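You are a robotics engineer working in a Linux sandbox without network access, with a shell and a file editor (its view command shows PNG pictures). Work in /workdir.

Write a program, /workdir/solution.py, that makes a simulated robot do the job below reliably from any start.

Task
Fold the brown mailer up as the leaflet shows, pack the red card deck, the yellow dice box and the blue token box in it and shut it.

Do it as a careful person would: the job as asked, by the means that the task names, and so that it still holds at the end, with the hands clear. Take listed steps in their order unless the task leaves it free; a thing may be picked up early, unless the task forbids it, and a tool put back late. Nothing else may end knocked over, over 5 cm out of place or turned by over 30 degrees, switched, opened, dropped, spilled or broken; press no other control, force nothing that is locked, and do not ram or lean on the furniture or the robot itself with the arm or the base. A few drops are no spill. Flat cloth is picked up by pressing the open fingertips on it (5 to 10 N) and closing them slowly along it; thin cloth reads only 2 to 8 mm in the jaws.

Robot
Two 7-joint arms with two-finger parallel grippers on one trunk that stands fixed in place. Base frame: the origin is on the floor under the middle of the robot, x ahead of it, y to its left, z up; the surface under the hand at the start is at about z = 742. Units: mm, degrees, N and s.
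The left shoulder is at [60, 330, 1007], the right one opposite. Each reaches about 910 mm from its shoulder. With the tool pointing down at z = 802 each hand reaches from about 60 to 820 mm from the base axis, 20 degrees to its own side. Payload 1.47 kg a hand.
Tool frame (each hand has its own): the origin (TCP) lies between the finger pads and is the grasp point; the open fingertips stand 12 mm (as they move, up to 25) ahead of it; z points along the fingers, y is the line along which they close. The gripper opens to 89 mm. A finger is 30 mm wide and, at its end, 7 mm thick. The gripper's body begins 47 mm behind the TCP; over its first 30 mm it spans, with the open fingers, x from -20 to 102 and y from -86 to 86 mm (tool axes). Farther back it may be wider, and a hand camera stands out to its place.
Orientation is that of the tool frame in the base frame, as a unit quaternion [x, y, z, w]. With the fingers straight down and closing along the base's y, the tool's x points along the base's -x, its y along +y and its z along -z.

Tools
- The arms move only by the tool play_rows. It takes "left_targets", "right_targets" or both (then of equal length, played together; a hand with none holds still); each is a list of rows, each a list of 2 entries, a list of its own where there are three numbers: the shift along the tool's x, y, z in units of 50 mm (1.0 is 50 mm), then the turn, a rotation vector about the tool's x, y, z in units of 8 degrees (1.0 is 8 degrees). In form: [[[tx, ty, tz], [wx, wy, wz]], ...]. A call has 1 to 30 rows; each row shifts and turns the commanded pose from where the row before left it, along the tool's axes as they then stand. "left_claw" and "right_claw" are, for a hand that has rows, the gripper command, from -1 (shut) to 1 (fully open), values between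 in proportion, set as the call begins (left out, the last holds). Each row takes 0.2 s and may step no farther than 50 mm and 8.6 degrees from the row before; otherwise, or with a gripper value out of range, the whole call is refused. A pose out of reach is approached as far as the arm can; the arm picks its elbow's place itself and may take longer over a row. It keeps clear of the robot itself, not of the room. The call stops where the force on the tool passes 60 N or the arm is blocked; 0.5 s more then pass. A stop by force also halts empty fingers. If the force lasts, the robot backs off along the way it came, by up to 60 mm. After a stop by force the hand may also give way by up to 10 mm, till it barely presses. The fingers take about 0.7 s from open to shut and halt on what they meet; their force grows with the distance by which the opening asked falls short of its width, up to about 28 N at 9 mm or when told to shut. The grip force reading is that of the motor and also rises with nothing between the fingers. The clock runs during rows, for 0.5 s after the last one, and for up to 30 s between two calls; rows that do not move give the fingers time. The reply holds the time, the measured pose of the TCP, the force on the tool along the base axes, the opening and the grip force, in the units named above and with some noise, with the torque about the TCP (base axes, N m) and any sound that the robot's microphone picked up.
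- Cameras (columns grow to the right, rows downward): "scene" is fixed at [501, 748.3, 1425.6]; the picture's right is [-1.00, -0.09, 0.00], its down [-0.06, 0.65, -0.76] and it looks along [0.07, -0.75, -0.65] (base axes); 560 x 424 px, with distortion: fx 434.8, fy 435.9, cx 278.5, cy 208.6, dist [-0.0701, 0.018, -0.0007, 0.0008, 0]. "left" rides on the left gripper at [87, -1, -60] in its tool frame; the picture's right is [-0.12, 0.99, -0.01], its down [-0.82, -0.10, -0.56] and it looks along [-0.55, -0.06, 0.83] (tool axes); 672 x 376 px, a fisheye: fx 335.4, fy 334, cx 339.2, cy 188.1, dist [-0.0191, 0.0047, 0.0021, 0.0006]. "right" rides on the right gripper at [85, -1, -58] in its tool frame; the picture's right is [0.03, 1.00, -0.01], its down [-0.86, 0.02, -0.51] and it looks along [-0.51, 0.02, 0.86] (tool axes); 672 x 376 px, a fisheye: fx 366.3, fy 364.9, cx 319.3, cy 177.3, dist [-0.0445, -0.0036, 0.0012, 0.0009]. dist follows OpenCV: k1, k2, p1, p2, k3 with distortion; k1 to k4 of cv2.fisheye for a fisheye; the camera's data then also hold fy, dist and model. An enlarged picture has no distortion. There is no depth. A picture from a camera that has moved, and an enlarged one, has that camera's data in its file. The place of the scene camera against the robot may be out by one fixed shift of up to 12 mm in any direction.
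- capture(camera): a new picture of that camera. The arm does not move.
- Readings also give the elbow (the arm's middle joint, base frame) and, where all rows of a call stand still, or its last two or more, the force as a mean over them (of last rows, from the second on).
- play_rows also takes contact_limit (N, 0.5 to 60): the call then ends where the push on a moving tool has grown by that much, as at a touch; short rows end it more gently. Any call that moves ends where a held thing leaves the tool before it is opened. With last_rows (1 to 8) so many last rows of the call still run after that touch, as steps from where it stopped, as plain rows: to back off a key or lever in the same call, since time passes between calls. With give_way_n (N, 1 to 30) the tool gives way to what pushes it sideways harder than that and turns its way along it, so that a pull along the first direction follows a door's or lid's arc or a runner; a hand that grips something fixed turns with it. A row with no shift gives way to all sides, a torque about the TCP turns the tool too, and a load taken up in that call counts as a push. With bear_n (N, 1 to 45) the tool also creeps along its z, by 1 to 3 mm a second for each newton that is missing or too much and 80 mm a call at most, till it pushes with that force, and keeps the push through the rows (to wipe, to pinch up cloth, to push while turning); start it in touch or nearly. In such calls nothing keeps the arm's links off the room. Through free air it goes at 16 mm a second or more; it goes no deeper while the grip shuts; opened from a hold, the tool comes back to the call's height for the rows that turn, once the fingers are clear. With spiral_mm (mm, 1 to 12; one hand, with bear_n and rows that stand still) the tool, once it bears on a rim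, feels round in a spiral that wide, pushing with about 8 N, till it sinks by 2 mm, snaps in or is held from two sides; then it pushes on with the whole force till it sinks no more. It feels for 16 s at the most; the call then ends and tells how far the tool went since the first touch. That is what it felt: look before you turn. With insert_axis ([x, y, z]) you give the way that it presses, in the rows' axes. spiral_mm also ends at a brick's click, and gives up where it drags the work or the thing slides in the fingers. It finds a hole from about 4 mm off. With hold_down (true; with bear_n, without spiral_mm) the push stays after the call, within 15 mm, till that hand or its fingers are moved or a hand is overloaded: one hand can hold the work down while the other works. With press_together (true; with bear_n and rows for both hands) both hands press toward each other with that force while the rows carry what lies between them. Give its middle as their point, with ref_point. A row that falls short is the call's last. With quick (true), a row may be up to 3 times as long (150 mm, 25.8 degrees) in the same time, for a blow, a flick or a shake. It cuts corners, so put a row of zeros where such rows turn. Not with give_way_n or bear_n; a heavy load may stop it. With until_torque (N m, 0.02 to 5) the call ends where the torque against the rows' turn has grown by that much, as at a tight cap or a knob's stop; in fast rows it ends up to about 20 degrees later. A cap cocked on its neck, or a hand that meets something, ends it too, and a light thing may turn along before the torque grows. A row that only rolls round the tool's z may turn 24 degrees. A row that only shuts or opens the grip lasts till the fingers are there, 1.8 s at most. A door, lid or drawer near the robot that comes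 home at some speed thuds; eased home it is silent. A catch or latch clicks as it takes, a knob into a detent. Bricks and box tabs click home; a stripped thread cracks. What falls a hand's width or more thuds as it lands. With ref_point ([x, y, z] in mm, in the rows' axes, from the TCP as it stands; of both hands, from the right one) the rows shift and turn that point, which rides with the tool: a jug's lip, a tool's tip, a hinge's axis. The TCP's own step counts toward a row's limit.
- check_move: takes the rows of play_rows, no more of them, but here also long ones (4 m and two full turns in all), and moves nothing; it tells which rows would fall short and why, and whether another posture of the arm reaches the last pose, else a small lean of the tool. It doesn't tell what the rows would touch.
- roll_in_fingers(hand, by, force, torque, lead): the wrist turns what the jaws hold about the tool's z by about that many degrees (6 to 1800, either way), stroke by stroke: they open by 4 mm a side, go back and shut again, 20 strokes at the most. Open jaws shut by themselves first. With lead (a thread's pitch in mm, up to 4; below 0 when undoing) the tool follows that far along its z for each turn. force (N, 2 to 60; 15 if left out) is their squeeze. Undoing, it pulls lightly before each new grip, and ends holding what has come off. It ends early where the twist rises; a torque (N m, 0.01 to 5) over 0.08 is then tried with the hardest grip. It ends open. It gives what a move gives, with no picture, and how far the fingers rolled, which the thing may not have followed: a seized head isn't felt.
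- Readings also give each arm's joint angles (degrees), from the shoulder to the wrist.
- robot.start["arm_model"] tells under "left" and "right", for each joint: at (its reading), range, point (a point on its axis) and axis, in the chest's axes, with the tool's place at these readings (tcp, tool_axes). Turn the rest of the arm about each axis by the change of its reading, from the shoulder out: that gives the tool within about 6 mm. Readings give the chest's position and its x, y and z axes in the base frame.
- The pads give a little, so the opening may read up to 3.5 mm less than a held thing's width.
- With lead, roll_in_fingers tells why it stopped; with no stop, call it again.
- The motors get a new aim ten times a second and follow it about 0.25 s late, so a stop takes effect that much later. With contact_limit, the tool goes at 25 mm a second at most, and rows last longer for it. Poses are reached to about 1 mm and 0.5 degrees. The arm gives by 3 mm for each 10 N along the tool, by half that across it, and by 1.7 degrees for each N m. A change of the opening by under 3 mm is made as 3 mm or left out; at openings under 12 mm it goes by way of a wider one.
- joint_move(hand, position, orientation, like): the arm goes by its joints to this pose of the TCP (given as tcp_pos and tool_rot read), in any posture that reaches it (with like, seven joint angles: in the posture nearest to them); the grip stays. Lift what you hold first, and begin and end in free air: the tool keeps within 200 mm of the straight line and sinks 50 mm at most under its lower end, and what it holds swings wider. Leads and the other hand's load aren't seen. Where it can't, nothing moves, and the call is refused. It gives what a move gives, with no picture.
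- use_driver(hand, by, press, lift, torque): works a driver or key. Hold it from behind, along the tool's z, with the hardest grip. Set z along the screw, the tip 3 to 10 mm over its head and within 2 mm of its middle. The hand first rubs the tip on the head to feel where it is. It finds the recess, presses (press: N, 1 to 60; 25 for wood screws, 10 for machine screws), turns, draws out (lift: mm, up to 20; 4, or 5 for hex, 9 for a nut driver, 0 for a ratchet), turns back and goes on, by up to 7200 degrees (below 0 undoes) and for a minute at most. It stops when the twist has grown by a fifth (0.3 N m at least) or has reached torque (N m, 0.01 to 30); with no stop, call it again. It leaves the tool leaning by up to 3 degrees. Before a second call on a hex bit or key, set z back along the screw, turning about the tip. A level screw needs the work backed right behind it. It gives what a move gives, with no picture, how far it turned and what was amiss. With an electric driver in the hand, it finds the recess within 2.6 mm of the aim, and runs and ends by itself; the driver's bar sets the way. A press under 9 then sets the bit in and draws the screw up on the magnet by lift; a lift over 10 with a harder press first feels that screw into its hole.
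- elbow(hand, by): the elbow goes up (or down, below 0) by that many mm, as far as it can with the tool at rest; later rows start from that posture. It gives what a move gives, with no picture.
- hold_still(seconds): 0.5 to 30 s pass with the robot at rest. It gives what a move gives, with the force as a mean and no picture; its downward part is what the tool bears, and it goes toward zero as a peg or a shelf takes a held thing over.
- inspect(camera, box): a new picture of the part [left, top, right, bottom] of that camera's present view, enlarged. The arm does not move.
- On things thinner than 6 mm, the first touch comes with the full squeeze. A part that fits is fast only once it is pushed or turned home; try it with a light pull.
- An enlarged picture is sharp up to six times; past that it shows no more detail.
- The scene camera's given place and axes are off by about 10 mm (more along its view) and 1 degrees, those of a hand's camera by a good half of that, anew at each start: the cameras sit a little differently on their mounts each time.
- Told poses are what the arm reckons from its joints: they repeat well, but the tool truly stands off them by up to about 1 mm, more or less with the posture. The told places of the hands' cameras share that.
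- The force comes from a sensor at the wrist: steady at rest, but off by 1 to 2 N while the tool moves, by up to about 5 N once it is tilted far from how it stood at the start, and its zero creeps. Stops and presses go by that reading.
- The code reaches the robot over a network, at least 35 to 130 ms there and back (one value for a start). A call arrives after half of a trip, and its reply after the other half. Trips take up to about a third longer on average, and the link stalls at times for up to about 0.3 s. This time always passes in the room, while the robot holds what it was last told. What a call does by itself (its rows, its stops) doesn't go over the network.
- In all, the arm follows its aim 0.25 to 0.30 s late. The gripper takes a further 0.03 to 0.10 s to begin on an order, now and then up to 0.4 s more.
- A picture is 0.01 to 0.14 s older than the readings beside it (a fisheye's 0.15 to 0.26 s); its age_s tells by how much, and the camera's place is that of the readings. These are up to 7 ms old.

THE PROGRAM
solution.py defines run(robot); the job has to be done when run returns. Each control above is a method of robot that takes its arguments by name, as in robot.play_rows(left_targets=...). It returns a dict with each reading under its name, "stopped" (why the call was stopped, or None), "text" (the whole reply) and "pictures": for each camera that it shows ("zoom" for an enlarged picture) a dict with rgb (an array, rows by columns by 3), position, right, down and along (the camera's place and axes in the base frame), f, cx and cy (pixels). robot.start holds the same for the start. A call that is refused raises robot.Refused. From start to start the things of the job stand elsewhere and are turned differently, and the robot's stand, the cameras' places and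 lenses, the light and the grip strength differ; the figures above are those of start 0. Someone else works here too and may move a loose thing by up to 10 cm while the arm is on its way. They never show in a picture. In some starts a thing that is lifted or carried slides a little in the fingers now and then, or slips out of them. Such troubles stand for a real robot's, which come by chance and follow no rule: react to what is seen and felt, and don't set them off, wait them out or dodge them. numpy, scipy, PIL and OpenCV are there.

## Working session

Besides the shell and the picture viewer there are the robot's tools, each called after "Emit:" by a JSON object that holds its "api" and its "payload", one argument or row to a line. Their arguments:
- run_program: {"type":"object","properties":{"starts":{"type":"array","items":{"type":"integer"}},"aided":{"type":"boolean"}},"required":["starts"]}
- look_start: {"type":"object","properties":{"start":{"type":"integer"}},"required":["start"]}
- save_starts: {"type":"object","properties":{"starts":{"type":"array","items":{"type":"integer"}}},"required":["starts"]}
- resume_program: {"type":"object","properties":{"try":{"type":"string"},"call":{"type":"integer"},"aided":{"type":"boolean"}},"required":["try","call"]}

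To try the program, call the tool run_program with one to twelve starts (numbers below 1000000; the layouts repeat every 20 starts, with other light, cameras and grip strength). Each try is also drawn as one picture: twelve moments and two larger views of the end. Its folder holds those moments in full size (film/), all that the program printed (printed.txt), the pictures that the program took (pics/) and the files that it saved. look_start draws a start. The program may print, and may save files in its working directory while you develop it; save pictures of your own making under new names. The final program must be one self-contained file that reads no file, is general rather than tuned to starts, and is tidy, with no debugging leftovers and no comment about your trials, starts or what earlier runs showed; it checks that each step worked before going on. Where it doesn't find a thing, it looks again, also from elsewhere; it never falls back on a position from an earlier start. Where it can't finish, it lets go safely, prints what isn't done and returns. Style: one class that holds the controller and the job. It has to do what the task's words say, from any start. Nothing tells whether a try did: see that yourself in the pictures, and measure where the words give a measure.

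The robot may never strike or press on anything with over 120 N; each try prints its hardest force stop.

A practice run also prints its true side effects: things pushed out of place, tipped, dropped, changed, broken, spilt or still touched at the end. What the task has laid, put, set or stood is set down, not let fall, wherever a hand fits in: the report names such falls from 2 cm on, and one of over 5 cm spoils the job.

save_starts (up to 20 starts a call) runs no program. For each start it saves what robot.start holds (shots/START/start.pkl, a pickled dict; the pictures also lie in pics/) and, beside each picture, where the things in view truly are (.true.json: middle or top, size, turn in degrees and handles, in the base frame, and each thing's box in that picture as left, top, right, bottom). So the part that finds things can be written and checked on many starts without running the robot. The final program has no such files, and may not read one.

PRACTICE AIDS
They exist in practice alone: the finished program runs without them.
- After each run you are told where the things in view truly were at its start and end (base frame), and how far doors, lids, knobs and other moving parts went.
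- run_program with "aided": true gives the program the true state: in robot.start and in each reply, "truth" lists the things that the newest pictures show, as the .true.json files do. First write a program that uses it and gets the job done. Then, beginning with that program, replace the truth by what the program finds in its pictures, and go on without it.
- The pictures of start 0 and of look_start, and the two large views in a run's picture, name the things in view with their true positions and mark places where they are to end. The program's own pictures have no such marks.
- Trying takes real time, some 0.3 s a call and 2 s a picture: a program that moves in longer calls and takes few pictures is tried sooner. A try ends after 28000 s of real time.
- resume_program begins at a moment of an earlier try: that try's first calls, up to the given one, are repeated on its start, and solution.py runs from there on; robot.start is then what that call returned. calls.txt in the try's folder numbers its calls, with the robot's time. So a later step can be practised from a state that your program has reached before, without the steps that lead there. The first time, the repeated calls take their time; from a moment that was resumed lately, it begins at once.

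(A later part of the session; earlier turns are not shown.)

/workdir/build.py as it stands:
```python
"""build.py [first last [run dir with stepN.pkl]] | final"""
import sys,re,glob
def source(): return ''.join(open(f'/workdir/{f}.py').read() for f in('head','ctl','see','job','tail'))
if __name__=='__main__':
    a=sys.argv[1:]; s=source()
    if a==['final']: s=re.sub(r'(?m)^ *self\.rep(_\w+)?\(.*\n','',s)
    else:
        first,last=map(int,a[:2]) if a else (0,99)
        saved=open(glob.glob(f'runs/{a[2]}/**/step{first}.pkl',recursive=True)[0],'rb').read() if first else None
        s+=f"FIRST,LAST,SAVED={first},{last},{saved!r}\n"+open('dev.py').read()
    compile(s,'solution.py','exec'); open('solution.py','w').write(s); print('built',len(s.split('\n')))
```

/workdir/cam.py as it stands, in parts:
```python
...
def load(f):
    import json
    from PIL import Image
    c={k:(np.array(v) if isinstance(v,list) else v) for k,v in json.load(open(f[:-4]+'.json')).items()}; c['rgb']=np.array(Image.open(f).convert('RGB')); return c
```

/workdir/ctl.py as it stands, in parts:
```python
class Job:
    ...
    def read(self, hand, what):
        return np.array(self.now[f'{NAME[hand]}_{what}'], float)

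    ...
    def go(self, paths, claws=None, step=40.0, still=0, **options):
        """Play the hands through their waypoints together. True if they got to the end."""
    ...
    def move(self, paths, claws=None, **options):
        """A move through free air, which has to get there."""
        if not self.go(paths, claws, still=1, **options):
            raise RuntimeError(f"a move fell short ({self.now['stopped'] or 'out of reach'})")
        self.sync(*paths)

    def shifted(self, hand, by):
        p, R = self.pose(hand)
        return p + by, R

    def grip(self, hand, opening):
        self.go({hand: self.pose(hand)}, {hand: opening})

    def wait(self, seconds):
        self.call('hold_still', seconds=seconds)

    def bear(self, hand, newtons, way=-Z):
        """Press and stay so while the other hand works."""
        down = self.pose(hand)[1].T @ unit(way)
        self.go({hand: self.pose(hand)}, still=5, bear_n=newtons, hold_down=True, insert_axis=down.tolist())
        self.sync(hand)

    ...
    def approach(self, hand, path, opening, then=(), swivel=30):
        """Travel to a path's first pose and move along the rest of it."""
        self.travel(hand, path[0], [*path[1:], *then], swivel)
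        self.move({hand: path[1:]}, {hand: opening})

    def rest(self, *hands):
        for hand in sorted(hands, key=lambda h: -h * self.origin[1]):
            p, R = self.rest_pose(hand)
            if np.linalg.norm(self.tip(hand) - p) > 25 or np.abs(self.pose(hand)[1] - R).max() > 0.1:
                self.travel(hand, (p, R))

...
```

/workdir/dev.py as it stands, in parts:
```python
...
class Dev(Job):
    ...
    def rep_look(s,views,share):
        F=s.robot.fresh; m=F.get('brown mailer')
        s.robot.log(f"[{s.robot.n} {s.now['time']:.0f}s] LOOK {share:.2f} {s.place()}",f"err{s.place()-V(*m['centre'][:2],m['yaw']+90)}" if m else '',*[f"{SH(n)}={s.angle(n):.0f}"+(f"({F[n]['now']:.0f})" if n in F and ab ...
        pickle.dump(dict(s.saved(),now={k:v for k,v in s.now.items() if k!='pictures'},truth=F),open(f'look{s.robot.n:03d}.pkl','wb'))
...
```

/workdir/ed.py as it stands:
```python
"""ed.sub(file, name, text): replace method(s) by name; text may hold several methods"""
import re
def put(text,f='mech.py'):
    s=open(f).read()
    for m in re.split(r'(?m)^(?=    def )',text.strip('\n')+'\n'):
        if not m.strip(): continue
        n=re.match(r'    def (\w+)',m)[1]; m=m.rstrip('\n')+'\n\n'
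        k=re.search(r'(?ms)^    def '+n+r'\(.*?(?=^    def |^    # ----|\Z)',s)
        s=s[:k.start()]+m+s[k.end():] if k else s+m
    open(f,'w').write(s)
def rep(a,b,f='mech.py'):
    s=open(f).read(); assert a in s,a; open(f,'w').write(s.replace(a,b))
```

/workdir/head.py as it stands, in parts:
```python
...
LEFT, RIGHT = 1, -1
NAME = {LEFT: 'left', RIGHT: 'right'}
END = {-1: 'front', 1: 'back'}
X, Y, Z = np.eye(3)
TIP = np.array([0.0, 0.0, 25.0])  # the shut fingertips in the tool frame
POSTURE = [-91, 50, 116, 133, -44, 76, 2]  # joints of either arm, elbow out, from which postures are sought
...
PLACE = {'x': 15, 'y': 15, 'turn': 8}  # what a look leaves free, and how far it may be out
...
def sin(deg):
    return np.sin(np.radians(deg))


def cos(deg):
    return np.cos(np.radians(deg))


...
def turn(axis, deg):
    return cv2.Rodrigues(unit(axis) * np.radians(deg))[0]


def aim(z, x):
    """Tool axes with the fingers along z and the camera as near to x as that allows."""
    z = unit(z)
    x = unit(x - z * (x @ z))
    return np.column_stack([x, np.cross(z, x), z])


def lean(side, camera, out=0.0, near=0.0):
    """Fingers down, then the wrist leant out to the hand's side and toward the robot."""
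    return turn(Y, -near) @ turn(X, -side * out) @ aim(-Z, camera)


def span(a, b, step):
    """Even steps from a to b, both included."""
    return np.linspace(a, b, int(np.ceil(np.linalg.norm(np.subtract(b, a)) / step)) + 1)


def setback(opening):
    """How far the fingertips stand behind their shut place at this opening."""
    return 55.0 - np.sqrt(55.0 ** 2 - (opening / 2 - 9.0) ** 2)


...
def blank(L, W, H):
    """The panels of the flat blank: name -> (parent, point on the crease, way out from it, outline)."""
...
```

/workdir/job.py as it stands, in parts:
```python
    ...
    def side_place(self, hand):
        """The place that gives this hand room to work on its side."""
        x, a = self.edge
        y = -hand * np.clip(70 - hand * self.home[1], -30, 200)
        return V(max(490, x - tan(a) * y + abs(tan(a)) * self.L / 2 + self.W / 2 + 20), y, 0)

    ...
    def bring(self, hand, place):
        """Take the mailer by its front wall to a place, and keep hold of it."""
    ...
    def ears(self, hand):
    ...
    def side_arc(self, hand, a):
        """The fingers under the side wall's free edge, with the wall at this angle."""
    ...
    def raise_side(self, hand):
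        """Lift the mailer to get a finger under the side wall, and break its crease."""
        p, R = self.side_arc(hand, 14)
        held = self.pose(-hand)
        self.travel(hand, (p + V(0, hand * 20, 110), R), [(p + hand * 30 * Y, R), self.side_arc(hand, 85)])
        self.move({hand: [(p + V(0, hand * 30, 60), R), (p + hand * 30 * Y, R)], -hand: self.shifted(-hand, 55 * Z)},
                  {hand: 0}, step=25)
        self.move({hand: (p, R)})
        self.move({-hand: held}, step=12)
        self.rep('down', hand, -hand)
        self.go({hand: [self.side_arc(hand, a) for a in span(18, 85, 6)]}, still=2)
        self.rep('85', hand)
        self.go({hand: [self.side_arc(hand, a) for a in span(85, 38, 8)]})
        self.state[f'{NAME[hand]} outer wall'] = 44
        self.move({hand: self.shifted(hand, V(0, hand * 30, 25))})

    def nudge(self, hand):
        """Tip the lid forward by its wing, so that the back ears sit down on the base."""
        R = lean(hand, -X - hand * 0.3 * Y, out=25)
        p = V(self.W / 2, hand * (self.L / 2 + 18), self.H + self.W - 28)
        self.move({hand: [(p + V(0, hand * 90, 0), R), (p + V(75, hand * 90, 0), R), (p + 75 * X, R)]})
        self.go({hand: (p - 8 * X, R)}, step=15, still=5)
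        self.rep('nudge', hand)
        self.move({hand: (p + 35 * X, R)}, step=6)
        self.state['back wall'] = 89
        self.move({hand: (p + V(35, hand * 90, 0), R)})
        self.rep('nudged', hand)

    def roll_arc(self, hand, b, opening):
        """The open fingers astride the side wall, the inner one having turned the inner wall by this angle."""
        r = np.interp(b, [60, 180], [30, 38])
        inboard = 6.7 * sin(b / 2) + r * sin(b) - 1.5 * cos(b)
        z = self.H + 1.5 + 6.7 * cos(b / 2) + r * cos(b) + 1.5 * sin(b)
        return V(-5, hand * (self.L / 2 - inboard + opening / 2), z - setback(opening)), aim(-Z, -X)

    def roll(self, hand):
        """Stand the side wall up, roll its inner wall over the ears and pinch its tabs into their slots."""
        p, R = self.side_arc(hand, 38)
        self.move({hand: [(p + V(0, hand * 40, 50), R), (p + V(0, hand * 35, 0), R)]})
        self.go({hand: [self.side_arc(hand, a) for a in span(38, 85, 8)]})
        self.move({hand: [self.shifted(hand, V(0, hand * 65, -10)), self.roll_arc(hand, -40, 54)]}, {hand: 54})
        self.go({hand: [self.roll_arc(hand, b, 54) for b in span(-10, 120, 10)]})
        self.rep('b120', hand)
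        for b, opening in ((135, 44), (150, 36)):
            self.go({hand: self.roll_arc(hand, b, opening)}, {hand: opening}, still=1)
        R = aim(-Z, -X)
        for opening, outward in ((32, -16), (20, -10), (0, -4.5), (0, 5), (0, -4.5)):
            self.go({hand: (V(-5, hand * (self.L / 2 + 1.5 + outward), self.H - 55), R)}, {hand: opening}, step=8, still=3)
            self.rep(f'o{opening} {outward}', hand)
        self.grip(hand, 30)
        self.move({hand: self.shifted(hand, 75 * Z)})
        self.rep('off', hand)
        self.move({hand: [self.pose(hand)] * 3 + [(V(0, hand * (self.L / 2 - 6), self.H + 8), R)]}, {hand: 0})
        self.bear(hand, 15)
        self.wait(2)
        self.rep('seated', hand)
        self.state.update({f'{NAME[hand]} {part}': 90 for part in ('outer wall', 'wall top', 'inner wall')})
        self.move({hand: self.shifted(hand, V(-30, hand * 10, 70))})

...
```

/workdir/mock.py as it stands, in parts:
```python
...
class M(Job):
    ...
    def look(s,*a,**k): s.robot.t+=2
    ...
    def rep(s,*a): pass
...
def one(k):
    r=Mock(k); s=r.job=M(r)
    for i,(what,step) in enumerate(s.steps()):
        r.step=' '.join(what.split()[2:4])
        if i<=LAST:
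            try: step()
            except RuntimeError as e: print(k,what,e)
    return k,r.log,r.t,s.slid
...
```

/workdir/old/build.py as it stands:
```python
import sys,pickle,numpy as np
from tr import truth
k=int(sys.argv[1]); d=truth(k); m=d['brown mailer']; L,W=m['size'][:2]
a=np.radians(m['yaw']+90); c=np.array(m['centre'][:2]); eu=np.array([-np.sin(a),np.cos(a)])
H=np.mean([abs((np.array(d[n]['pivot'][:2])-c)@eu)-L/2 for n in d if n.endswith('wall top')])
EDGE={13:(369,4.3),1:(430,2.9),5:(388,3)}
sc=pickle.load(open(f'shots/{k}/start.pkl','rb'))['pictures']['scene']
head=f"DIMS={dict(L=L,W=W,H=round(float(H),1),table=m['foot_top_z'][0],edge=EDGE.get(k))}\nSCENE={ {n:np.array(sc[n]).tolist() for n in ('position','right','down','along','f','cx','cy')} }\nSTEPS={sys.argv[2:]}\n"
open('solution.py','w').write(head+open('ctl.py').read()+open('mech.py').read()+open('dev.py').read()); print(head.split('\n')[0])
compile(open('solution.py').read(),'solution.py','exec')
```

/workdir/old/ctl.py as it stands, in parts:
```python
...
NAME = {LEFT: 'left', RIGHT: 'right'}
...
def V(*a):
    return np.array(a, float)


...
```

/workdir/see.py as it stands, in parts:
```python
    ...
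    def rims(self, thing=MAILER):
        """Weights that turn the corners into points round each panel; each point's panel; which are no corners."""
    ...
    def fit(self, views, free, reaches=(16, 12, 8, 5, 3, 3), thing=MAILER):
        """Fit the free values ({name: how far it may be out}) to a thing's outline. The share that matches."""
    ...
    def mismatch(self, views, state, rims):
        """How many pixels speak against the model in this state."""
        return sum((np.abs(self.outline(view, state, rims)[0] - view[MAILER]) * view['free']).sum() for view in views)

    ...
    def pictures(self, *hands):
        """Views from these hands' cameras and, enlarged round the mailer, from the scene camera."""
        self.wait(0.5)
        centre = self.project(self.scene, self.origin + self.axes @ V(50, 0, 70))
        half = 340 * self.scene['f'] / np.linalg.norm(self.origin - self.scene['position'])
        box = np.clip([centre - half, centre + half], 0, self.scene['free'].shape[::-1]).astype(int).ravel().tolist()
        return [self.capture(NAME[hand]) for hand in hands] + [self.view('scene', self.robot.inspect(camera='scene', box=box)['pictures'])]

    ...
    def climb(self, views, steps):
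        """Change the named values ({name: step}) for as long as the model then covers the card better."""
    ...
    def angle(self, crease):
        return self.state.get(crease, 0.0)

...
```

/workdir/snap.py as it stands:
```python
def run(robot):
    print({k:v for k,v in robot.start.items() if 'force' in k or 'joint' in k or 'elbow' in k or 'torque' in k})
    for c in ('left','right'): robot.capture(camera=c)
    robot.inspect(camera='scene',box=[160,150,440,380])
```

View /workdir/v/m.png

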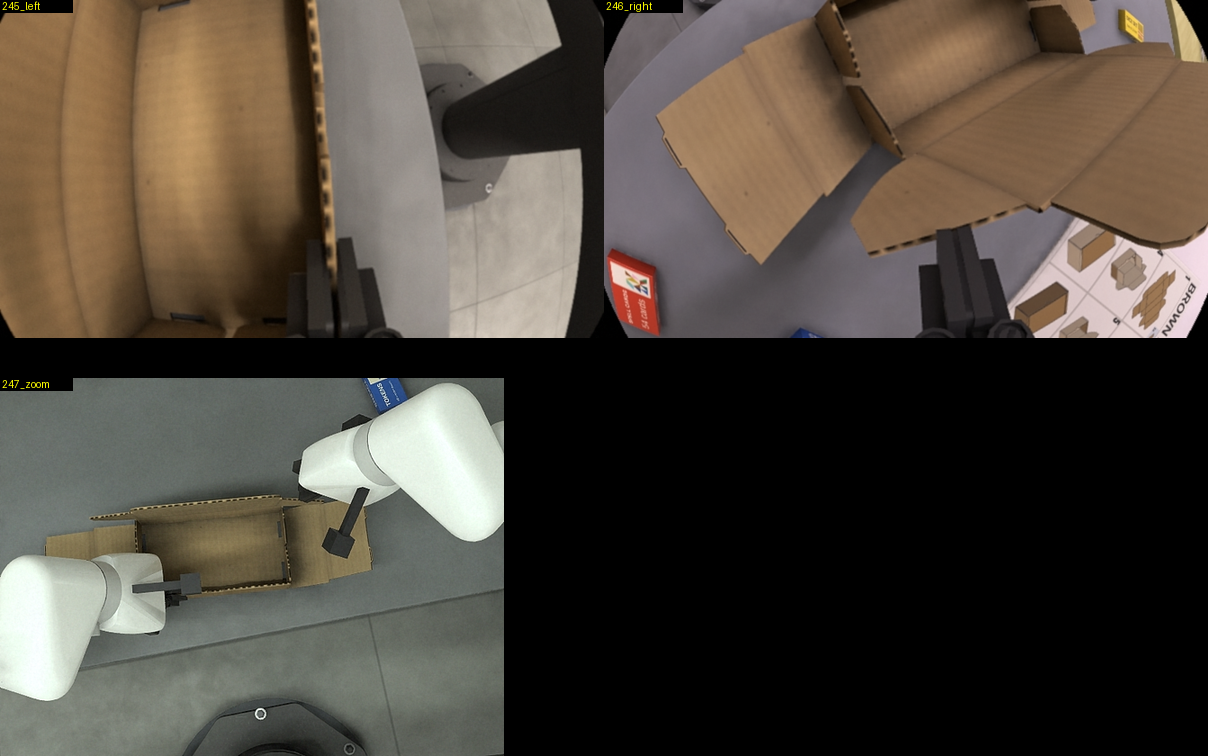

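```bash
cd /workdir
python3 - <<'E'
from ed import put,rep
J='job.py'
put('''
    def nudge(self, hand):
        """Tip the lid forward by its wing, so that the back ears sit down on the base."""
        R = lean(hand, -X - hand * 0.3 * Y, out=25)
        p = V(self.W / 2, hand * (self.L / 2 + 12), self.H + self.W - 52)
        self.approach(hand, [(p + V(75, hand * 75, 70), R), (p + V(75, hand * 30, 0), R), (p + V(60, 0, -5), R)], 0, [(p, R)])
        self.go({hand: (p - 5 * X, R)}, step=12, still=5)
        self.rep('nudge', hand)
        self.move({hand: (p + 30 * X, R)}, step=5)
        self.state['back wall'] = 89
        self.move({hand: [(p + V(40, hand * 70, 30), R), (p + V(-20, hand * 80, 80), R)]})

    def side_wall(self, hand):
        outer, top, inner = (f'{NAME[hand]} {part}' for part in ('outer wall', 'wall top', 'inner wall'))
        for _ in range(4):
            self.bring(-hand, self.side_place(hand))
            if self.angle(outer) < 30:
                self.raise_side(hand)
            self.nudge(hand)
            self.look(outer, 'back wall')
            if self.angle(outer) >= 30 and self.angle('back wall') > 85:
                break
        self.roll(hand)
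        self.rest(hand)
        self.look(outer, top, inner)
        if self.angle(outer) < 80:
            raise RuntimeError(f'the {NAME[hand]} side wall does not lock')
''',J)
rep('''        self.move({hand: [(p + V(0, hand * 40, 50), R), (p + V(0, hand * 35, 0), R)]})
''','''        self.approach(hand, [(p + V(0, hand * 25, 90), R), (p + V(0, hand * 35, 0), R)], 0,
                      [self.side_arc(hand, 85), self.roll_arc(hand, 170, 0)])
''',J)
rep("self.move({hand: self.shifted(hand, V(0, hand * 30, 25))})","self.move({hand: [self.shifted(hand, V(0, hand * 30, 25)), self.shifted(hand, V(0, hand * 25, 90))]})",J)
E
OMP_NUM_THREADS=1 python3 mock.py "range(20)" 5 | grep "^4"; python3 build.py 4 99 043_start13
```

```text
404 ear.move Rwall -24  n=2 [2, 14]
440 raise_side.go Rsing -6 [ -75.    3.   88.  133.   15.   45. -165.] n=1 [16]
451 nudge.move Lcard -5 left lid wing r8 n=17 [1, 14, 17, 9, 11, 18]
451 nudge.move Rcard -4 right lid wing r8 n=18 [1, 9, 11, 14, 16, 17]
485 roll.move Lsing -8 [ -65.    2.   93.  126.   -3.   54. -151.] n=3 [4, 7, 14]
485 roll.move Rsing -5 [ -57.    1.   84.  127.   -1.   53. -152.] n=1 [15]
built 1376
```

Emit:
{"api": "resume_program", "payload": {
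  "try": "043_start13",
  "call": 187,
  "aided": true
}}

```text
start 13: the program ran to its end; ended at 461 s after 103 calls; force stops 0; side effects: order front is still touched; picture: runs/045_start13/film.png
truly, at the start (base frame, mm): brown mailer middle [457.0, 5.0, 735.0], turned -78.0 degrees; red card deck middle [532.0, -316.0, 742.0], turned 134.0 degrees; brown mailer inside top [461.0, 6.0, 737.0], turned -78.0 degrees; yellow dice box middle [571.0, 452.0, 742.0], turned 62.0 degrees; blue token box middle [725.0, -213.0, 742.0], turned 17.0 degrees; brown mailer left inner wall middle [412.0, 214.0, 735.0], turned to 0.0 degrees (shut 90.0, open 0.0); brown mailer left wall top middle [420.0, 179.0, 735.0], turned to 0.0 degrees (shut 90.0, open 0.0); brown mailer left outer wall middle [427.0, 143.0, 735.0], turned to -0.0 degrees (shut 90.0, open 0.0); brown mailer left back ear middle [517.0, 151.0, 735.0], turned to 0.0 degrees (shut 90.0, open 0.0); brown mailer left front ear middle [342.0, 113.0, 735.0], turned to -0.0 degrees (shut 90.0, open 0.0); brown mailer right front ear middle [397.0, -141.0, 735.0], turned to -0.0 degrees (shut 90.0, open 0.0); brown mailer right inner wall middle [502.0, -205.0, 735.0], turned to 0.0 degrees (shut 90.0, open 0.0); brown mailer right wall top middle [494.0, -170.0, 735.0], turned to 0.0 degrees (shut 90.0, open 0.0); brown mailer left lid wing middle [608.0, 161.0, 735.0], turned to 0.0 degrees (shut 90.0, open 0.0); brown mailer right outer wall middle [487.0, -134.0, 735.0], turned to -0.0 degrees (shut 90.0, open 0.0); brown mailer back wall middle [546.0, 24.0, 735.0], turned to -0.0 degrees (shut 90.0, open 0.0)
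truly, at the end (base frame, mm): brown mailer middle [491.0, -67.0, 735.0], turned -90.0 degrees; red card deck middle [539.0, -333.0, 742.0], turned 129.0 degrees; brown mailer inside top [495.0, -67.0, 737.0], turned -90.0 degrees; yellow dice box middle [571.0, 452.0, 742.0], turned 62.0 degrees; blue token box middle [725.0, -213.0, 742.0], turned 17.0 degrees; brown mailer right front ear middle [458.0, -172.0, 767.0], turned to 89.5 degrees (shut 90.0, open 0.0); brown mailer right wall top middle [491.0, -172.0, 802.0], turned to 86.6 degrees (shut 90.0, open 0.0); brown mailer front wall middle [433.0, -67.0, 768.0], turned to 89.7 degrees (shut 90.0, open 0.0); brown mailer right inner wall middle [491.0, -168.0, 769.0], turned to 92.7 degrees (shut 90.0, open 0.0); brown mailer right outer wall middle [490.0, -175.0, 769.0], turned to 89.6 degrees (shut 90.0, open 0.0); brown mailer back wall middle [550.0, -67.0, 769.0], turned to 88.1 degrees (shut 90.0, open 0.0); brown mailer right lid wing middle [551.0, -189.0, 857.0], turned to 1.3 degrees (shut 90.0, open 0.0); brown mailer lid middle [552.0, -67.0, 858.0], turned to 0.4 degrees (shut 90.0, open 0.0); brown mailer left front ear middle [459.0, 38.0, 768.0], turned to 90.3 degrees (shut 90.0, open 0.0); brown mailer left inner wall middle [491.0, 54.0, 813.0], turned to 36.2 degrees (shut 90.0, open 0.0); brown mailer left back ear middle [524.0, 39.0, 768.0], turned to 86.8 degrees (shut 90.0, open 0.0)
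truly, parts that move: brown mailer left inner wall turns from 90 (shut) to 0 (open) degrees: 0 at the start, 0 to 64.2 on the way, 36.2 at the end; brown mailer left wall top turns from 90 (shut) to 0 (open) degrees: 0 at the start, 0 to 99.8 on the way, 57.6 at the end; brown mailer left outer wall turns from 90 (shut) to 0 (open) degrees: -0 at the start, -0 to 90.4 on the way, 51.1 at the end; brown mailer left back ear turns from 90 (shut) to 0 (open) degrees: 0 at the start, -32.3 to 148.6 on the way, 86.8 at the end; brown mailer left front ear turns from 90 (shut) to 0 (open) degrees: -0 at the start, -43.2 to 154.6 on the way, 90.3 at the end; brown mailer right front ear turns from 90 (shut) to 0 (open) degrees: -0 at the start, -43.3 to 154.3 on the way, 89.5 at the end; brown mailer right inner wall turns from 90 (shut) to 0 (open) degrees: 0 at the start, 0 to 109.4 on the way, 92.7 at the end; brown mailer right wall top turns from 90 (shut) to 0 (open) degrees: 0 at the start, -0.2 to 99.8 on the way, 86.6 at the end
TROUBLE 5 rolling the left side wall the left side wall does not lock
cpu 4
```

```bash
cd /workdir; cat runs/045_start13/log.txt | cut -c1-220
```

```text
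== 4 rolling the right side wall after call 0
[4 314s] LOOK 0.99 [490.1  74.   -0. ] err[ 0.1 -1.  -0. ] BW=76 LBE=91(87) RBE=88(83)
[8 321s] down r:[  -4.8 -240.3   10.5] f[ 0.2  0.8 -1.3] o0 l:[-58.   53.   45.4] f[-0.1  0.2  0.6] o3 BW=74 LBE=87 RBE=83 RIW=4 ROW=9 RWT=5 M=[-0.1 -0.   1.4] 0 t0
[9 325s] 85 r:[  -7.6 -125.   121. ] f[ 0.8 -0.1 -0.3] o0 LBE=87 RBE=87 RIW=6 ROW=82 RWT=7 M=[-0.1 -0.   0.4] 0 t0
[14 336s] nudge r:[  53.  -120.6  131. ] f[2.1 0.2 0.2] o0 BW=92 FW=92 LBE=87 L=5 RBE=88 RLW=6 M=[-1.1 -1.   3.4] -1 t3
[20 341s] LOOK 0.96 [489.7  73.8   0.1] err[-0.3 -0.2  0.1] BW=93 LBE=91(87) ROW=38
[25 352s] b120 r:[ -5.5 -99.1  53.9] f[-0.2 -0.1  2.6] o54 LBE=87 RIW=10 RWT=99 M=[0.3 1.2 0.4] -0 t0
[28 356s] o32 -16 r:[ -5.2 -93.1  12.5] f[-0.2  0.7  1.3] o33 LBE=87 RIW=57 RWT=99 M=[0.3 0.2 0.4] -0 t0
[29 358s] o20 -10 r:[ -5.3 -98.   12.9] f[-0.   2.4  2.2] o24 LBE=87 RIW=74 M=[-0.7  0.2  0.4] -0 t0
[30 360s] o0 -4.5 r:[  -5.2 -102.2   13.4] f[-0.8  4.2  2.6] o18 LBE=87 RIW=96 RWT=75 M=[ 0.3 -0.8  0.4] -0 t0
[31 361s] o0 5 r:[  -6.9 -109.    13.4] f[-0.9  9.3  1.9] o10 LBE=87 RIW=109 RWT=71 M=[-0.7 -3.8  0.4] -0 t0
[32 363s] o0 -4.5 r:[  -5.6 -104.5   13.2] f[-0.7  1.   3.1] o9 LBE=87 RIW=109 RWT=71 M=[0.3 0.2 0.4] -0 t0
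[34 365s] off r:[  -5.5 -105.1   86.6] f[ 0.2  0.1 -0.3] o30 LBE=87 RIW=101 RWT=78 M=[0.3 0.2 0.4] -0 t0
   # 36 ['heard: click, click']
[37 372s] seated r:[   1.2 -100.5   67.6] f[-4.2 -2.9 14.8] o0 LBE=87 RIW=93 RWT=87 M=[0.3 1.2 0.4] -0 t0
[43 376s] LOOK 0.98 [490.   74.1   0.1] err[-0.   0.1  0.1] LBE=91(87) RIW=90(93) RFE=85(90) RBE=85
== 5 rolling the left side wall after call 43
[50 383s] LOOK 0.99 [490.   74.1   0.2] err[0.  0.1 0.2] FW=87 LBE=92(87) RWT=89(87) RIW=90(93) RFE=85(90) RBE=84
[54 390s] pinched r:[-56.6 -53.2  45.2] f[ 0.5  0.5 -0.7] o3 LBE=87 RIW=93 RWT=87 M=[ 1.  -0.1  0.4] -0 t0
[59 395s] LOOK 0.99 [491.2 -67.    0.1] err[ 1.2 -1.   0.1] FW=87 LBE=92(87) RWT=89(87) RIW=90(93) RFE=85(90) RBE=83
[63 402s] down l:[ -4.7 240.6  10.3] f[-0.5  0.5  0.2] o0 r:[-58.5 -52.4  45.2] f[ 0.3  0.5 -0.3] o3 LIW=4 LOW=10 LWT=5 RIW=93 RWT=87 M=[-0.2  1.   0.4] -0 t0
[64 406s] 85 l:[ -5.5 127.2 120.8] f[-0.1  0.5  0.1] o0 LIW=6 LOW=82 LWT=7 RIW=93 RWT=87 M=[-1.2  0.   0.4] -0 t0
[69 417s] nudge l:[ 53.9 121.5 131.1] f[1.7 0.9 0.6] o0 LBE=87 LLW=8 L=7 RIW=93 RWT=87 M=[-2.2  2.   2.4] 1 t2
[75 422s] LOOK 0.94 [491.2 -67.4   0.2] err[ 1.2 -1.4  0.2] BW=93 LOW=37 LWT=3 LFE=88(90) RIW=90(93) RFE=85(90) RBE=83
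[80 434s] b120 l:[-4.5 99.  53.5] f[-1.4  0.2  3.1] o55 LIW=11 LLW=7 LWT=99 RIW=93 RWT=87 M=[-0.2  1.4  0.4] -0 t0
[83 438s] o32 -16 l:[-3.4 92.2 26.4] f[-8.4  7.9 31.2] o41 LIW=60 LLW=7 LWT=99 RIW=93 RWT=87 M=[-0.2  0.4  0.4] -0 t0
[84 440s] o20 -10 l:[-3.3 92.4 26.5] f[-5.6 -1.1 27.7] o41 LIW=61 LLW=7 LWT=99 RIW=93 RWT=87 M=[-0.2  0.4  0.4] -0 t0
[85 441s] o0 -4.5 l:[-3.1 93.3 26.6] f[-4.1 -7.6 24.9] o40 LIW=63 LLW=7 LWT=98 RIW=93 RWT=87 M=[-0.2  0.4  0.4] -1 t0
[86 443s] o0 5 l:[-3.9 98.1 26.9] f[ -2.9 -16.   22.7] o40 LIW=64 LLW=7 LWT=98 RIW=93 RWT=87 M=[-0.2  5.4  0.4] -0 t0
[87 444s] o0 -4.5 l:[-3.7 97.7 26.4] f[-7.6 -1.7 28.1] o40 LIW=64 LLW=7 LWT=98 RIW=93 RWT=87 M=[-0.2  4.4  0.4] -0 t0
   # 89 ['stopped in row 3 (left hand): the held thing left the tool; the commanded pose is now the measured o']
[90 448s] off l:[ -5.5 105.5  86.7] f[-0.5  0.1  0.2] o30 LBE=87 LIW=38 LLW=7 LOW=58 LWT=64 RIW=93 RWT=87 M=[-0.2  0.4  1.4] -0 t0
[93 454s] seated l:[  1.1 100.6  69.1] f[-3.6  2.9 14.5] o0 LBE=93 LFE=92 LIW=46 LLW=7 LOW=52 LWT=72 RIW=93 RWT=87 M=[-0.2 -0.6  0.4] -0 t0
[99 459s] LOOK 1.00 [491.8 -67.7  -0. ] err[ 0.8 -0.7 -0. ] LOW=53 LWT=17 LIW=81(36) LLW=5 LFE=88(90) LBE=92(87) RIW=90(93) RFE=85(90) RBE=82
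[99 459s] TROUBLE the left side wall does not lock l:[-81.6 210.2 320.3] f[-0.5 -0.1  0.1] o0 r:[-58.8 -52.2  45.1] f[ 0.2  0.7 -0.4] o3 BW=88 LBE=87 LIW=36 RIW=93 RWT=87 M=[-0.8  0.7  0.4] 0 t0
[ -88.4   27.5  130.4  113.7  -20.7   85.4 -118.9] [-64.4  36.5  75.7 147.6 -16.2  18.4 -67.9]
```

```bash
cd /workdir
python3 - <<'E'
from ed import put,rep
J='job.py'
rep('''    def roll(self, hand):''','''    def straddle(self, hand):
        pass

    def pinch_home(self, hand):
        pass

    def roll(self, hand):''',J)
put('''
    def roll_arc(self, hand, b, opening, fallen=0.0):
        """The open fingers astride the side wall, the inner one having turned the inner wall by this angle."""
        r, top = self.H - np.interp(b, [0, 90, 130, 155], [13, 17, 17, 14]), min(0.85 * b, 99)
        inboard = 6.7 * sin(top) + r * sin(b) - 1.5 * cos(b)
        z = self.H + 6.7 * cos(top) + r * cos(b) + 1.5 * sin(b) - setback(opening)
        R = turn(X, -hand * fallen)
        return V(-5, hand * self.L / 2, 1.5) + R @ V(0, hand * (opening / 2 - inboard), z), R @ aim(-Z, -X)

    def straddle(self, hand):
        """Stand the side wall up and get the fingers astride it, with the inner wall turned over the ears."""
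        outer, top, inner = (self.angle(f'{NAME[hand]} {part}') for part in SIDE)
        wide = self.H - 1
        last = self.roll_arc(hand, 155, 30)
        if top + inner > 45:  # it has been rolled before and has sprung open
            arc = [self.roll_arc(hand, 108, wide, fallen) for fallen in span(90 - outer, 0, 8)]
            p, R = arc[0]
            self.approach(hand, [(p + V(0, hand * 40, 130), R), (p - 40 * R[:, 2], R)], wide, [arc[0], last], 45)
        else:
            p, R = self.side_arc(hand, 38)
            self.approach(hand, [(p + V(0, hand * 25, 90), R), (p + hand * 35 * Y, R)], 0, [self.side_arc(hand, 85), last])
            self.go({hand: [self.side_arc(hand, a) for a in span(38, 85, 8)]})
            self.move({hand: self.roll_arc(hand, -25, wide)}, {hand: wide})
            arc = [self.roll_arc(hand, b, wide) for b in span(-10, 108, 9)]
        self.go({hand: arc})
        self.rep('astride', hand)

    def pinch_home(self, hand):
        """Turn the inner wall down and pinch it against the outer one. True if the jaws close on the three layers."""
        for b in (118, 130, 142, 154):
            opening = (self.H - 16) * sin(b) + 13
            self.go({hand: self.roll_arc(hand, b, opening)}, {hand: opening}, still=1)
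        self.rep('b154', hand)
        for opening, outward in ((22, -8), (0, -3), (0, 6), (0, 11), (0, 15)):  # a pull outward helps the tabs along
            self.go({hand: (V(-5, hand * (self.L / 2 + outward), self.H - 47), aim(-Z, -X))}, {hand: opening}, step=8, still=3)
            self.rep(f'o{opening} {outward}', hand)
            if self.read(hand, 'opening') < 11.5 or self.read(hand, 'opening') > 34:
                break
        self.go({hand: (V(-5, hand * (self.L / 2 - 3), self.H - 47), aim(-Z, -X))}, step=8, still=2)
        return self.read(hand, 'opening') < 12

    def roll(self, hand):
        """Roll the inner wall over the ears and press its tabs into their slots."""
        self.straddle(hand)
        for _ in range(3):
            if self.pinch_home(hand):
                break
        self.grip(hand, 30)
        self.move({hand: self.shifted(hand, 70 * Z)})
        self.rep('off', hand)
        self.grip(hand, 0)
        self.move({hand: (V(-2, hand * (self.L / 2 - 6), self.H + 8), aim(-Z, -X))})
        self.bear(hand, 15)
        self.wait(2)
        self.rep('seated', hand)
        self.state.update({f'{NAME[hand]} {part}': 90 for part in SIDE})
        self.move({hand: self.shifted(hand, V(-30, hand * 10, 70))})

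    def side_wall(self, hand):
        parts = [f'{NAME[hand]} {part}' for part in SIDE]
        for _ in range(4):
            self.bring(-hand, self.side_place(hand))
            if self.angle(parts[0]) < 30:
                self.raise_side(hand)
            self.nudge(hand)
            self.look(parts[0], 'back wall')
            if self.angle(parts[0]) >= 30 and self.angle('back wall') > 85:
                self.roll(hand)
                self.rest(hand)
                self.look(*parts, other=dict(zip(parts, (51, 55, 50))))
                if self.angle(parts[0]) > 80:
                    return
        raise RuntimeError(f'the {NAME[hand]} side wall does not lock')
''',J)
rep("self.go({hand: (p - 5 * X, R)}, step=12, still=5)","self.go({hand: (p + 2 * X, R)}, step=12, still=5)",J)
rep("(p + V(75, hand * 75, 70), R)","(p + V(75, hand * 85, 70), R)",J)
rep("[(p + V(40, hand * 70, 30), R), (p + V(-20, hand * 80, 80), R)]","[(p + V(45, hand * 70, 50), R), (p + V(-20, hand * 80, 90), R)]",J)
rep("END = {-1: 'front', 1: 'back'}\n","END = {-1: 'front', 1: 'back'}\nSIDE = ('outer wall', 'wall top', 'inner wall')\n",'head.py')
put('''
    def look(self, *creases, other=None):
        """Find the mailer's place and its creases' angles anew.

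        The named creases may be far from what is expected; `other` is how they stand if the last step failed.
        """
        guesses = [dict(self.state), {**self.state, **(other or {})}]
        loose = {**PLACE, **{name: 4 for name in blank(self.L, self.W, self.H) if name != 'base'}}
        for again in (False, True):
            if again:
                self.rest(*[hand for hand in NAME if hand != self.holder])
            views = self.pictures(LEFT, RIGHT)
            expected = min(guesses, key=lambda guess: self.mismatch(views, guess, self.rims()))
            self.state = dict(expected)
            self.fit(views, PLACE, (16, 10))
            self.climb(views, dict.fromkeys(creases, 16))
            share = self.fit(views, loose)
            if share < 0.75:
                self.state = dict(expected)
                self.climb(views, {'x': 40, 'y': 40, 'turn': 12, **dict.fromkeys(creases + ('back wall', 'lid'), 16)})
                share = self.fit(views, loose)
            self.rep_look(views, share)
            if share > 0.55:
                return views
        raise RuntimeError('the mailer is not to be seen')
''','see.py')
# allow resuming from a look file with overrides
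s=open('build.py').read()
s=s.replace('''saved=open(glob.glob(f'runs/{a[2]}/**/step{first}.pkl',recursive=True)[0],'rb').read() if first else None''','''saved=None
        if first:
            import pickle
            d=pickle.load(open(f'runs/{a[2]}/'+(a[3] if len(a)>3 else f'step{first}')+'.pkl','rb')); d.pop('now',0); d.pop('truth',0)
            if len(a)>4: d['state'].update(eval(a[4]))
            saved=pickle.dumps(d)''').replace('[run dir with stepN.pkl]','[run dir with stepN.pkl [lookNNN [state overrides]]]')
open('build.py','w').write(s)
E
OMP_NUM_THREADS=1 python3 mock.py "range(20)" 5 | grep "^[45]"; tail -3 runs/045_start13/calls.txt; python3 build.py 5 99 045_start13 look099 "{'left wall top':58,'left inner wall':40}"
```

```text
404 ear.move Rwall -24  n=2 [2, 14]
440 raise_side.go Rsing -6 [ -75.    3.   88.  133.   15.   45. -165.] n=1 [16]
451 nudge.move Lcard -4 left lid wing r8 n=18 [1, 9, 11, 14, 17, 18]
451 nudge.move Rcard -4 right lid wing r8 n=18 [1, 9, 11, 14, 17, 18]
510 roll.move Lsing -5 [ -56.   -0.   83.  127.    0.   53. -153.] n=3 [14, 7, 4]
510 roll.move Rsing -3 [ -56.   -2.   83.  127.    2.   53. -155.] n=1 [15]
288 460.9 s capture
289 460.9 s capture
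290 461.0 s inspect
built 1407
```

Emit:
{"api": "resume_program", "payload": {
  "try": "045_start13",
  "call": 290,
  "aided": true
}}

```text
start 13: the program ran to its end; ended at 778 s after 227 calls; force stops 0; side effects: none; picture: runs/046_start13/film.png
truly, at the start (base frame, mm): brown mailer middle [457.0, 5.0, 735.0], turned -78.0 degrees; red card deck middle [532.0, -316.0, 742.0], turned 134.0 degrees; brown mailer inside top [461.0, 6.0, 737.0], turned -78.0 degrees; yellow dice box middle [571.0, 452.0, 742.0], turned 62.0 degrees; blue token box middle [725.0, -213.0, 742.0], turned 17.0 degrees; brown mailer left inner wall middle [412.0, 214.0, 735.0], turned to 0.0 degrees (shut 90.0, open 0.0); brown mailer left wall top middle [420.0, 179.0, 735.0], turned to 0.0 degrees (shut 90.0, open 0.0); brown mailer left outer wall middle [427.0, 143.0, 735.0], turned to -0.0 degrees (shut 90.0, open 0.0); brown mailer left back ear middle [517.0, 151.0, 735.0], turned to 0.0 degrees (shut 90.0, open 0.0); brown mailer left front ear middle [342.0, 113.0, 735.0], turned to -0.0 degrees (shut 90.0, open 0.0); brown mailer right front ear middle [397.0, -141.0, 735.0], turned to -0.0 degrees (shut 90.0, open 0.0); brown mailer right inner wall middle [502.0, -205.0, 735.0], turned to 0.0 degrees (shut 90.0, open 0.0); brown mailer right wall top middle [494.0, -170.0, 735.0], turned to 0.0 degrees (shut 90.0, open 0.0); brown mailer left lid wing middle [608.0, 161.0, 735.0], turned to 0.0 degrees (shut 90.0, open 0.0); brown mailer right outer wall middle [487.0, -134.0, 735.0], turned to -0.0 degrees (shut 90.0, open 0.0); brown mailer back wall middle [546.0, 24.0, 735.0], turned to -0.0 degrees (shut 90.0, open 0.0)
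truly, at the end (base frame, mm): brown mailer right wall top middle [490.0, -103.0, 802.0], turned to 86.6 degrees (shut 90.0, open 0.0); brown mailer left wall top middle [486.0, 107.0, 802.0], turned to 89.8 degrees (shut 90.0, open 0.0); brown mailer right lid wing middle [490.0, -93.0, 778.0], turned to 94.4 degrees (shut 90.0, open 0.0); brown mailer left lid wing middle [486.0, 97.0, 778.0], turned to 94.4 degrees (shut 90.0, open 0.0); brown mailer left outer wall middle [486.0, 110.0, 769.0], turned to 89.6 degrees (shut 90.0, open 0.0); brown mailer right outer wall middle [490.0, -107.0, 769.0], turned to 89.6 degrees (shut 90.0, open 0.0); brown mailer right inner wall middle [490.0, -99.0, 769.0], turned to 92.8 degrees (shut 90.0, open 0.0); brown mailer left inner wall middle [486.0, 103.0, 769.0], turned to 89.6 degrees (shut 90.0, open 0.0); brown mailer lid middle [488.0, 2.0, 803.0], turned to 88.1 degrees (shut 90.0, open 0.0); brown mailer tuck flap middle [433.0, 1.0, 773.0], turned to 91.6 degrees (shut 90.0, open 0.0); brown mailer front wall middle [430.0, 1.0, 768.0], turned to 89.2 degrees (shut 90.0, open 0.0); brown mailer back wall middle [545.0, 3.0, 769.0], turned to 91.1 degrees (shut 90.0, open 0.0)
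truly, parts that move: brown mailer left inner wall turns from 90 (shut) to 0 (open) degrees: 0 at the start, 0 to 109 on the way, 89.6 at the end; brown mailer left wall top turns from 90 (shut) to 0 (open) degrees: 0 at the start, 0 to 99.8 on the way, 89.8 at the end; brown mailer left outer wall turns from 90 (shut) to 0 (open) degrees: -0 at the start, -0 to 90.4 on the way, 89.6 at the end; brown mailer left back ear turns from 90 (shut) to 0 (open) degrees: 0 at the start, 0 to 93 on the way, 90.1 at the end; brown mailer left front ear turns from 90 (shut) to 0 (open) degrees: -0 at the start, -0 to 92.3 on the way, 89.5 at the end; brown mailer right front ear turns from 90 (shut) to 0 (open) degrees: -0 at the start, -0 to 90.1 on the way, 89.5 at the end; brown mailer right inner wall turns from 90 (shut) to 0 (open) degrees: 0 at the start, 0 to 109.4 on the way, 92.8 at the end; brown mailer right wall top turns from 90 (shut) to 0 (open) degrees: 0 at the start, -0.1 to 99.8 on the way, 86.6 at the end
cpu 10
```

```bash
cd /workdir; cat runs/046_start13/log.txt | cut -c1-200
```

```text
== 5 rolling the left side wall after call 0
[4 462s] LOOK 1.00 [491.7 -67.7  -0.1] err[ 0.7 -0.7 -0.1] LOW=52 LWT=58 LIW=40(36) LLW=7 LFE=88(90) RIW=90(93) RFE=85(90) RBE=82(90)
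[7 469s] nudge l:[ 60.4 120.7 130.6] f[1.6 0.9 1.2] o0 LBE=87 LIW=36 LLW=5 LWT=58 L=6 RIW=93 RWT=87 M=[-2.7  1.7  1.4] 1 t1
[13 474s] LOOK 0.99 [491.6 -68.4  -0.3] err[ 0.6 -1.4 -0.3] LOW=51 LWT=56 LIW=40 LLW=6 LFE=87(90) RIW=90(93) RFE=85(90) RBE=81(90)
[16 480s] astride l:[-5.  86.8 49.7] f[-0.6  0.4  0. ] o66 LIW=45 LLW=10 LOW=81 LWT=69 RIW=93 RWT=87 M=[-0.6  0.4  0.4] -1 t0
[20 484s] b154 l:[-5.3 95.2 21.1] f[-0.4 -0.3  0.8] o36 LIW=55 LLW=10 LWT=97 RIW=93 RWT=87 M=[-0.6  1.4  0.4] 0 t0
[21 485s] o22 -8 l:[-5.7 99.8 21.5] f[-0.3 -2.3  0.2] o24 LIW=66 LLW=10 LWT=96 RIW=93 RWT=87 M=[-0.6  2.4  0.4] 0 t0
[22 486s] o0 -3 l:[ -5.6 102.4  22. ] f[-1.1 -4.1  1.9] o21 LIW=80 LLW=10 LWT=86 RIW=93 RWT=87 M=[-0.6  3.4  0.4] 0 t0
[23 488s] o0 6 l:[ -6.8 107.1  23.3] f[-1.4 -9.7  1.9] o18 LLW=10 LWT=79 RIW=93 RWT=87 M=[-1.6  6.4  1.4] 0 t0
[24 490s] o0 11 l:[ -7.4 112.3  23. ] f[ -1.9 -11.7   1.2] o10 LIW=109 LLW=9 LWT=71 RIW=93 RWT=87 M=[-1.6  7.4  1.4] 0 t0
[27 493s] off l:[ -5.8 105.5  90.4] f[-0.8  0.1  0. ] o30 LIW=100 LLW=9 LWT=79 RIW=93 RWT=87 M=[-0.6  1.4  0.4] 0 t0
   # 30 ['heard: click, click']
[31 500s] seated l:[ -0.5 100.9  68.5] f[-4.3  1.8 14.9] o0 LLW=9 RIW=93 RWT=87 M=[-0.6  1.4  0.4] -1 t0
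[37 504s] LOOK 1.00 [492.1 -67.7  -0.3] err[ 1.1 -0.7 -0.3] LLW=8 LFE=87(90) RIW=90(93) RFE=85(90) RBE=81(90)
== 6 setting the mailer down after call 37
[42 508s] LOOK 1.00 [489.1   4.3   0.3] err[ 1.1 -0.7  0.3] LLW=9 LFE=85(90) RIW=90(93) RFE=85(90) RBE=81(90)
[49 514s] LOOK 0.99 [488.6   4.5   0.1] err[ 0.6 -0.5  0.1] LLW=9 LFE=86(90) LBE=86 RIW=90(93) RFE=84(90) RBE=83
== 7 packing the red card deck after call 49
[53 516s] LOOK 0.99 [488.6   4.5   0.1] err[ 0.6 -0.5  0.1] LLW=9 LFE=86 LBE=86 RIW=90(93) RFE=84(90) RBE=84
[62] items 0.00 red err[-0.1 -1.   0.5 -1.3 -2.1] yel err[ 0.5 -0.6 -0.3 -2.4 -2.5] blu err[ 0.2 -1.3  0.2 -5.6  0.2]
[66] items 1.00 red err[ 0.  -0.5  0.3 -0.4 -0.4]
[69 537s] grasp r:[  49.6 -338.6    1. ] f[-0.1  0.3  0.1] o60 LLW=9 RIW=93 RWT=87 M=[-0.6  0.5  0.4] -0 t0
[71] items 0.48 red err[ 0.6  0.6  0.1 -0.4 -0.4]
   # 73 ['stopped in row 16 (right hand): the force on the tool changed by as much as was asked; the commanded']
[73 546s] set r:[9.2 0.1 4.5] f[-0.1  0.3  0.4] o60 RIW=93 RWT=87 M=[5.4 0.4 0.4] -0 t0
== 8 packing the yellow dice box after call 77
[81 554s] LOOK 0.99 [494.6   5.   -0.1] err[ 0.6  0.  -0.1] LWT=87(90) LLW=9 LFE=86(90) LBE=85 RIW=90(93) RFE=84(90) RBE=84
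[90] items 0.00 yel err[ 0.6 -0.6 -0.5 -2.3 -2.4] blu err[ 0.4 -1.4  0.3 -5.7  0.1]
[94] items 1.00 yel err[-0.8 -0.6 -0.1 -0.6 -0.7]
[97 575s] grasp l:[ 74.8 446.6   4.2] f[-0.7 -0.1  0.2] o37 LLW=9 RIW=93 RWT=87 M=[-0.6 -0.   0.4] 0 t0
[99] items 0.20 yel err[ 0.1  0.  -0.1 -0.6 -0.7]
   # 101 ['stopped in row 13 (left hand): the force on the tool changed by as much as was asked; the commanded ']
[101 584s] set l:[ 7.9  0.1 24.5] f[-1.4 -0.1  1.1] o37 LLW=9 L=-3 RIW=93 RWT=87 M=[ 1.4 -0.   0.4] 0 t0
== 9 packing the blue token box after call 105
[109 592s] LOOK 0.99 [496.6   4.5   0.2] err[ 0.6 -0.5  0.2] LWT=87(90) LLW=9 LFE=86(90) LBE=85 RWT=87 RIW=90(93) RFE=84 RBE=84
[118] items 0.00 blu err[-0.  -1.4  0.1 -5.1  0.1]
[122] items 1.00 blu err[-0.  -1.  -0.2 -0.5 -0.2]
[125 615s] grasp r:[ 228.  -219.     3.3] f[ 0.3  0.4 -0.1] o47 LLW=9 RIW=93 RWT=87 M=[-0.6  0.5  0.4] -0 t0
[127] items 0.52 blu err[-0.2 -0.1  0.2 -0.5 -0.2]
   # 129 ['stopped in row 10 (right hand): the force on the tool changed by as much as was asked; the commanded']
[129 626s] set r:[ 9.4  0.8 38.9] f[0.  0.7 1.2] o47 L=-3 RIW=93 RWT=87 M=[1.4 0.5 0.4] -0 t0
== 10 folding the right wing after call 133
[137 639s] pinched l:[-57.7  53.4  45.3] f[-0.7  0.1  0.8] o3 LLW=9 RIW=93 RWT=87 M=[0.4 0.5 0.4] -0 t0
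[142 642s] LOOK 0.98 [490.7  75.2   0. ] err[0.7 0.2 0. ] LWT=87(90) LLW=9 LFE=86(90) LBE=84 RWT=87 RIW=90(93) RFE=84(90) RBE=84
[145 650s] b115 r:[ 48.8 -80.9 122.1] f[ 1.1 -0.8 -0.8] o54 L=2 RIW=93 RLW=122 RWT=87 M=[0.3 0.8 2.4] 1 t1
[149 659s] b162 r:[ 54.2 -61.2 122.4] f[ 0.1 -0.2 -0.1] o16 RIW=93 RLW=161 RWT=87 M=[0.3 0.8 1.4] 1 t0
[157 666s] LOOK 0.98 [490.4  75.3  -0. ] err[ 0.4  0.3 -0. ] LWT=87(90) LLW=8 LFE=86(90) LBE=84 RWT=86 RIW=90(93) RLW=93 RFE=84(90) RBE=84
== 11 folding the left wing after call 157
[164 673s] LOOK 0.99 [490.2  74.8   0.1] err[ 0.2 -0.2  0.1] LWT=86(90) LLW=8 LFE=85(90) LBE=85 RWT=86 RIW=90(93) RLW=96 RFE=85(90) RBE=84
[168 680s] pinched r:[-57.4 -10.   45.1] f[0.1 0.3 0.2] o3 RIW=93 RLW=95 RWT=87 M=[0.8 0.2 0.4] -0 t0
[173 685s] LOOK 1.00 [490.4 -66.9  -0. ] err[ 0.4 -0.9 -0. ] LWT=85(90) LLW=8 LFE=86(90) LBE=86 RWT=86 RIW=90(93) RLW=95 RFE=85 RBE=84
[176 694s] b115 l:[ 46.5  81.4 122.6] f[ 0.1  2.8 -0.3] o54 LLW=121 L=2 RIW=93 RWT=87 M=[ 0.6 -0.1  1.4] -1 t1
[180 702s] b162 l:[ 51.8  61.5 122.5] f[-0.1  2.3  0.8] o16 LLW=162 RIW=93 RWT=87 M=[-0.4 -1.1  0.4] -1 t0
[188 710s] LOOK 1.00 [490.8 -67.3  -0.4] err[ 0.8 -1.3 -0.4] L=-3 LWT=85(90) LLW=94 LFE=86(90) LBE=87 RWT=86 RIW=90(93) RLW=95 RFE=85 RBE=84
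== 12 shutting the lid after call 188
[193 714s] LOOK 1.00 [490.6   4.    0.1] err[ 0.6 -1.   0.1] FW=87(90) LWT=84(90) LLW=95 LFE=85(90) LBE=85 RWT=86 RIW=90(93) RLW=95 RFE=85 RBE=84
[200 721s] LOOK 0.99 [490.3   4.5   0.1] err[ 0.3 -0.5  0.1] L=-3 LWT=84(90) LLW=95 LFE=86(90) LBE=85 RWT=86 RIW=90(93) RLW=95 RFE=84 RBE=84
[203 727s] steady r:[  -4.1 -100.5   70.3] f[-2.6 -0.1 13.7] o0 LLW=95 RIW=93 RLW=94 RWT=87 M=[-0.3  0.5  0.4] -0 t0
[206 736s] pinched l:[ 61.2  78.6 201.1] f[-0.8  1.1  1.4] o3 LLW=95 L=-2 RIW=93 RLW=94 RWT=87 M=[-0.3  0.5  0.4] -0 t0
[208 744s] creased l:[-32.9  78.6 141.5] f[-3.3  5.2  3.2] o3 r:[  -3.1 -100.7   70.5] f[-2.7 -0.6 20.7] o0 LLW=94 L=40 RIW=93 RLW=94 RWT=87 TF=80 M=[1.7 0.5 0.4] -0 t0
[211 749s] out l:[ -4.3 122.3 178.2] f[-0.3 -0.4  0.6] o20 LLW=94 L=21 RIW=93 RLW=94 RWT=87 TF=45 M=[1.7 0.5 0.4] -0 t0
[214 757s] [ 38.1 101.9] l:[ -8.7  63.6 142.1] f[-3.3  0.6  4.5] o56 LLW=94 L=38 RIW=93 RLW=94 RWT=87 TF=97 M=[1.7 0.5 0.4] -0 t0
[215 759s] [ 66.1 112.9] l:[-26.9  63.4  99.6] f[-3.5  1.2  2.4] o56 LLW=94 L=65 RIW=93 RLW=94 RWT=87 TF=109 M=[1.7 0.5 0.4] -0 t0
[217 763s] 87 l:[-35.9  64.2  89.5] f[1.3 0.5 3.3] o56 r:[  -2.6 -100.1   70.5] f[-2.2  0.7 21.7] o0 LLW=94 L=84 RIW=93 RLW=94 RWT=87 TF=95 M=[-1.3  1.5  0.4] 1 t0
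[227 778s] LOOK 1.00 [488.3   1.2   1.1] err[ 0.3 -0.8  0.1] TF=87(92) LWT=83(90) LLW=90(94) LFE=85 LBE=85 RWT=85 RIW=90(93) RLW=90(94) RFE=84 RBE=84
```

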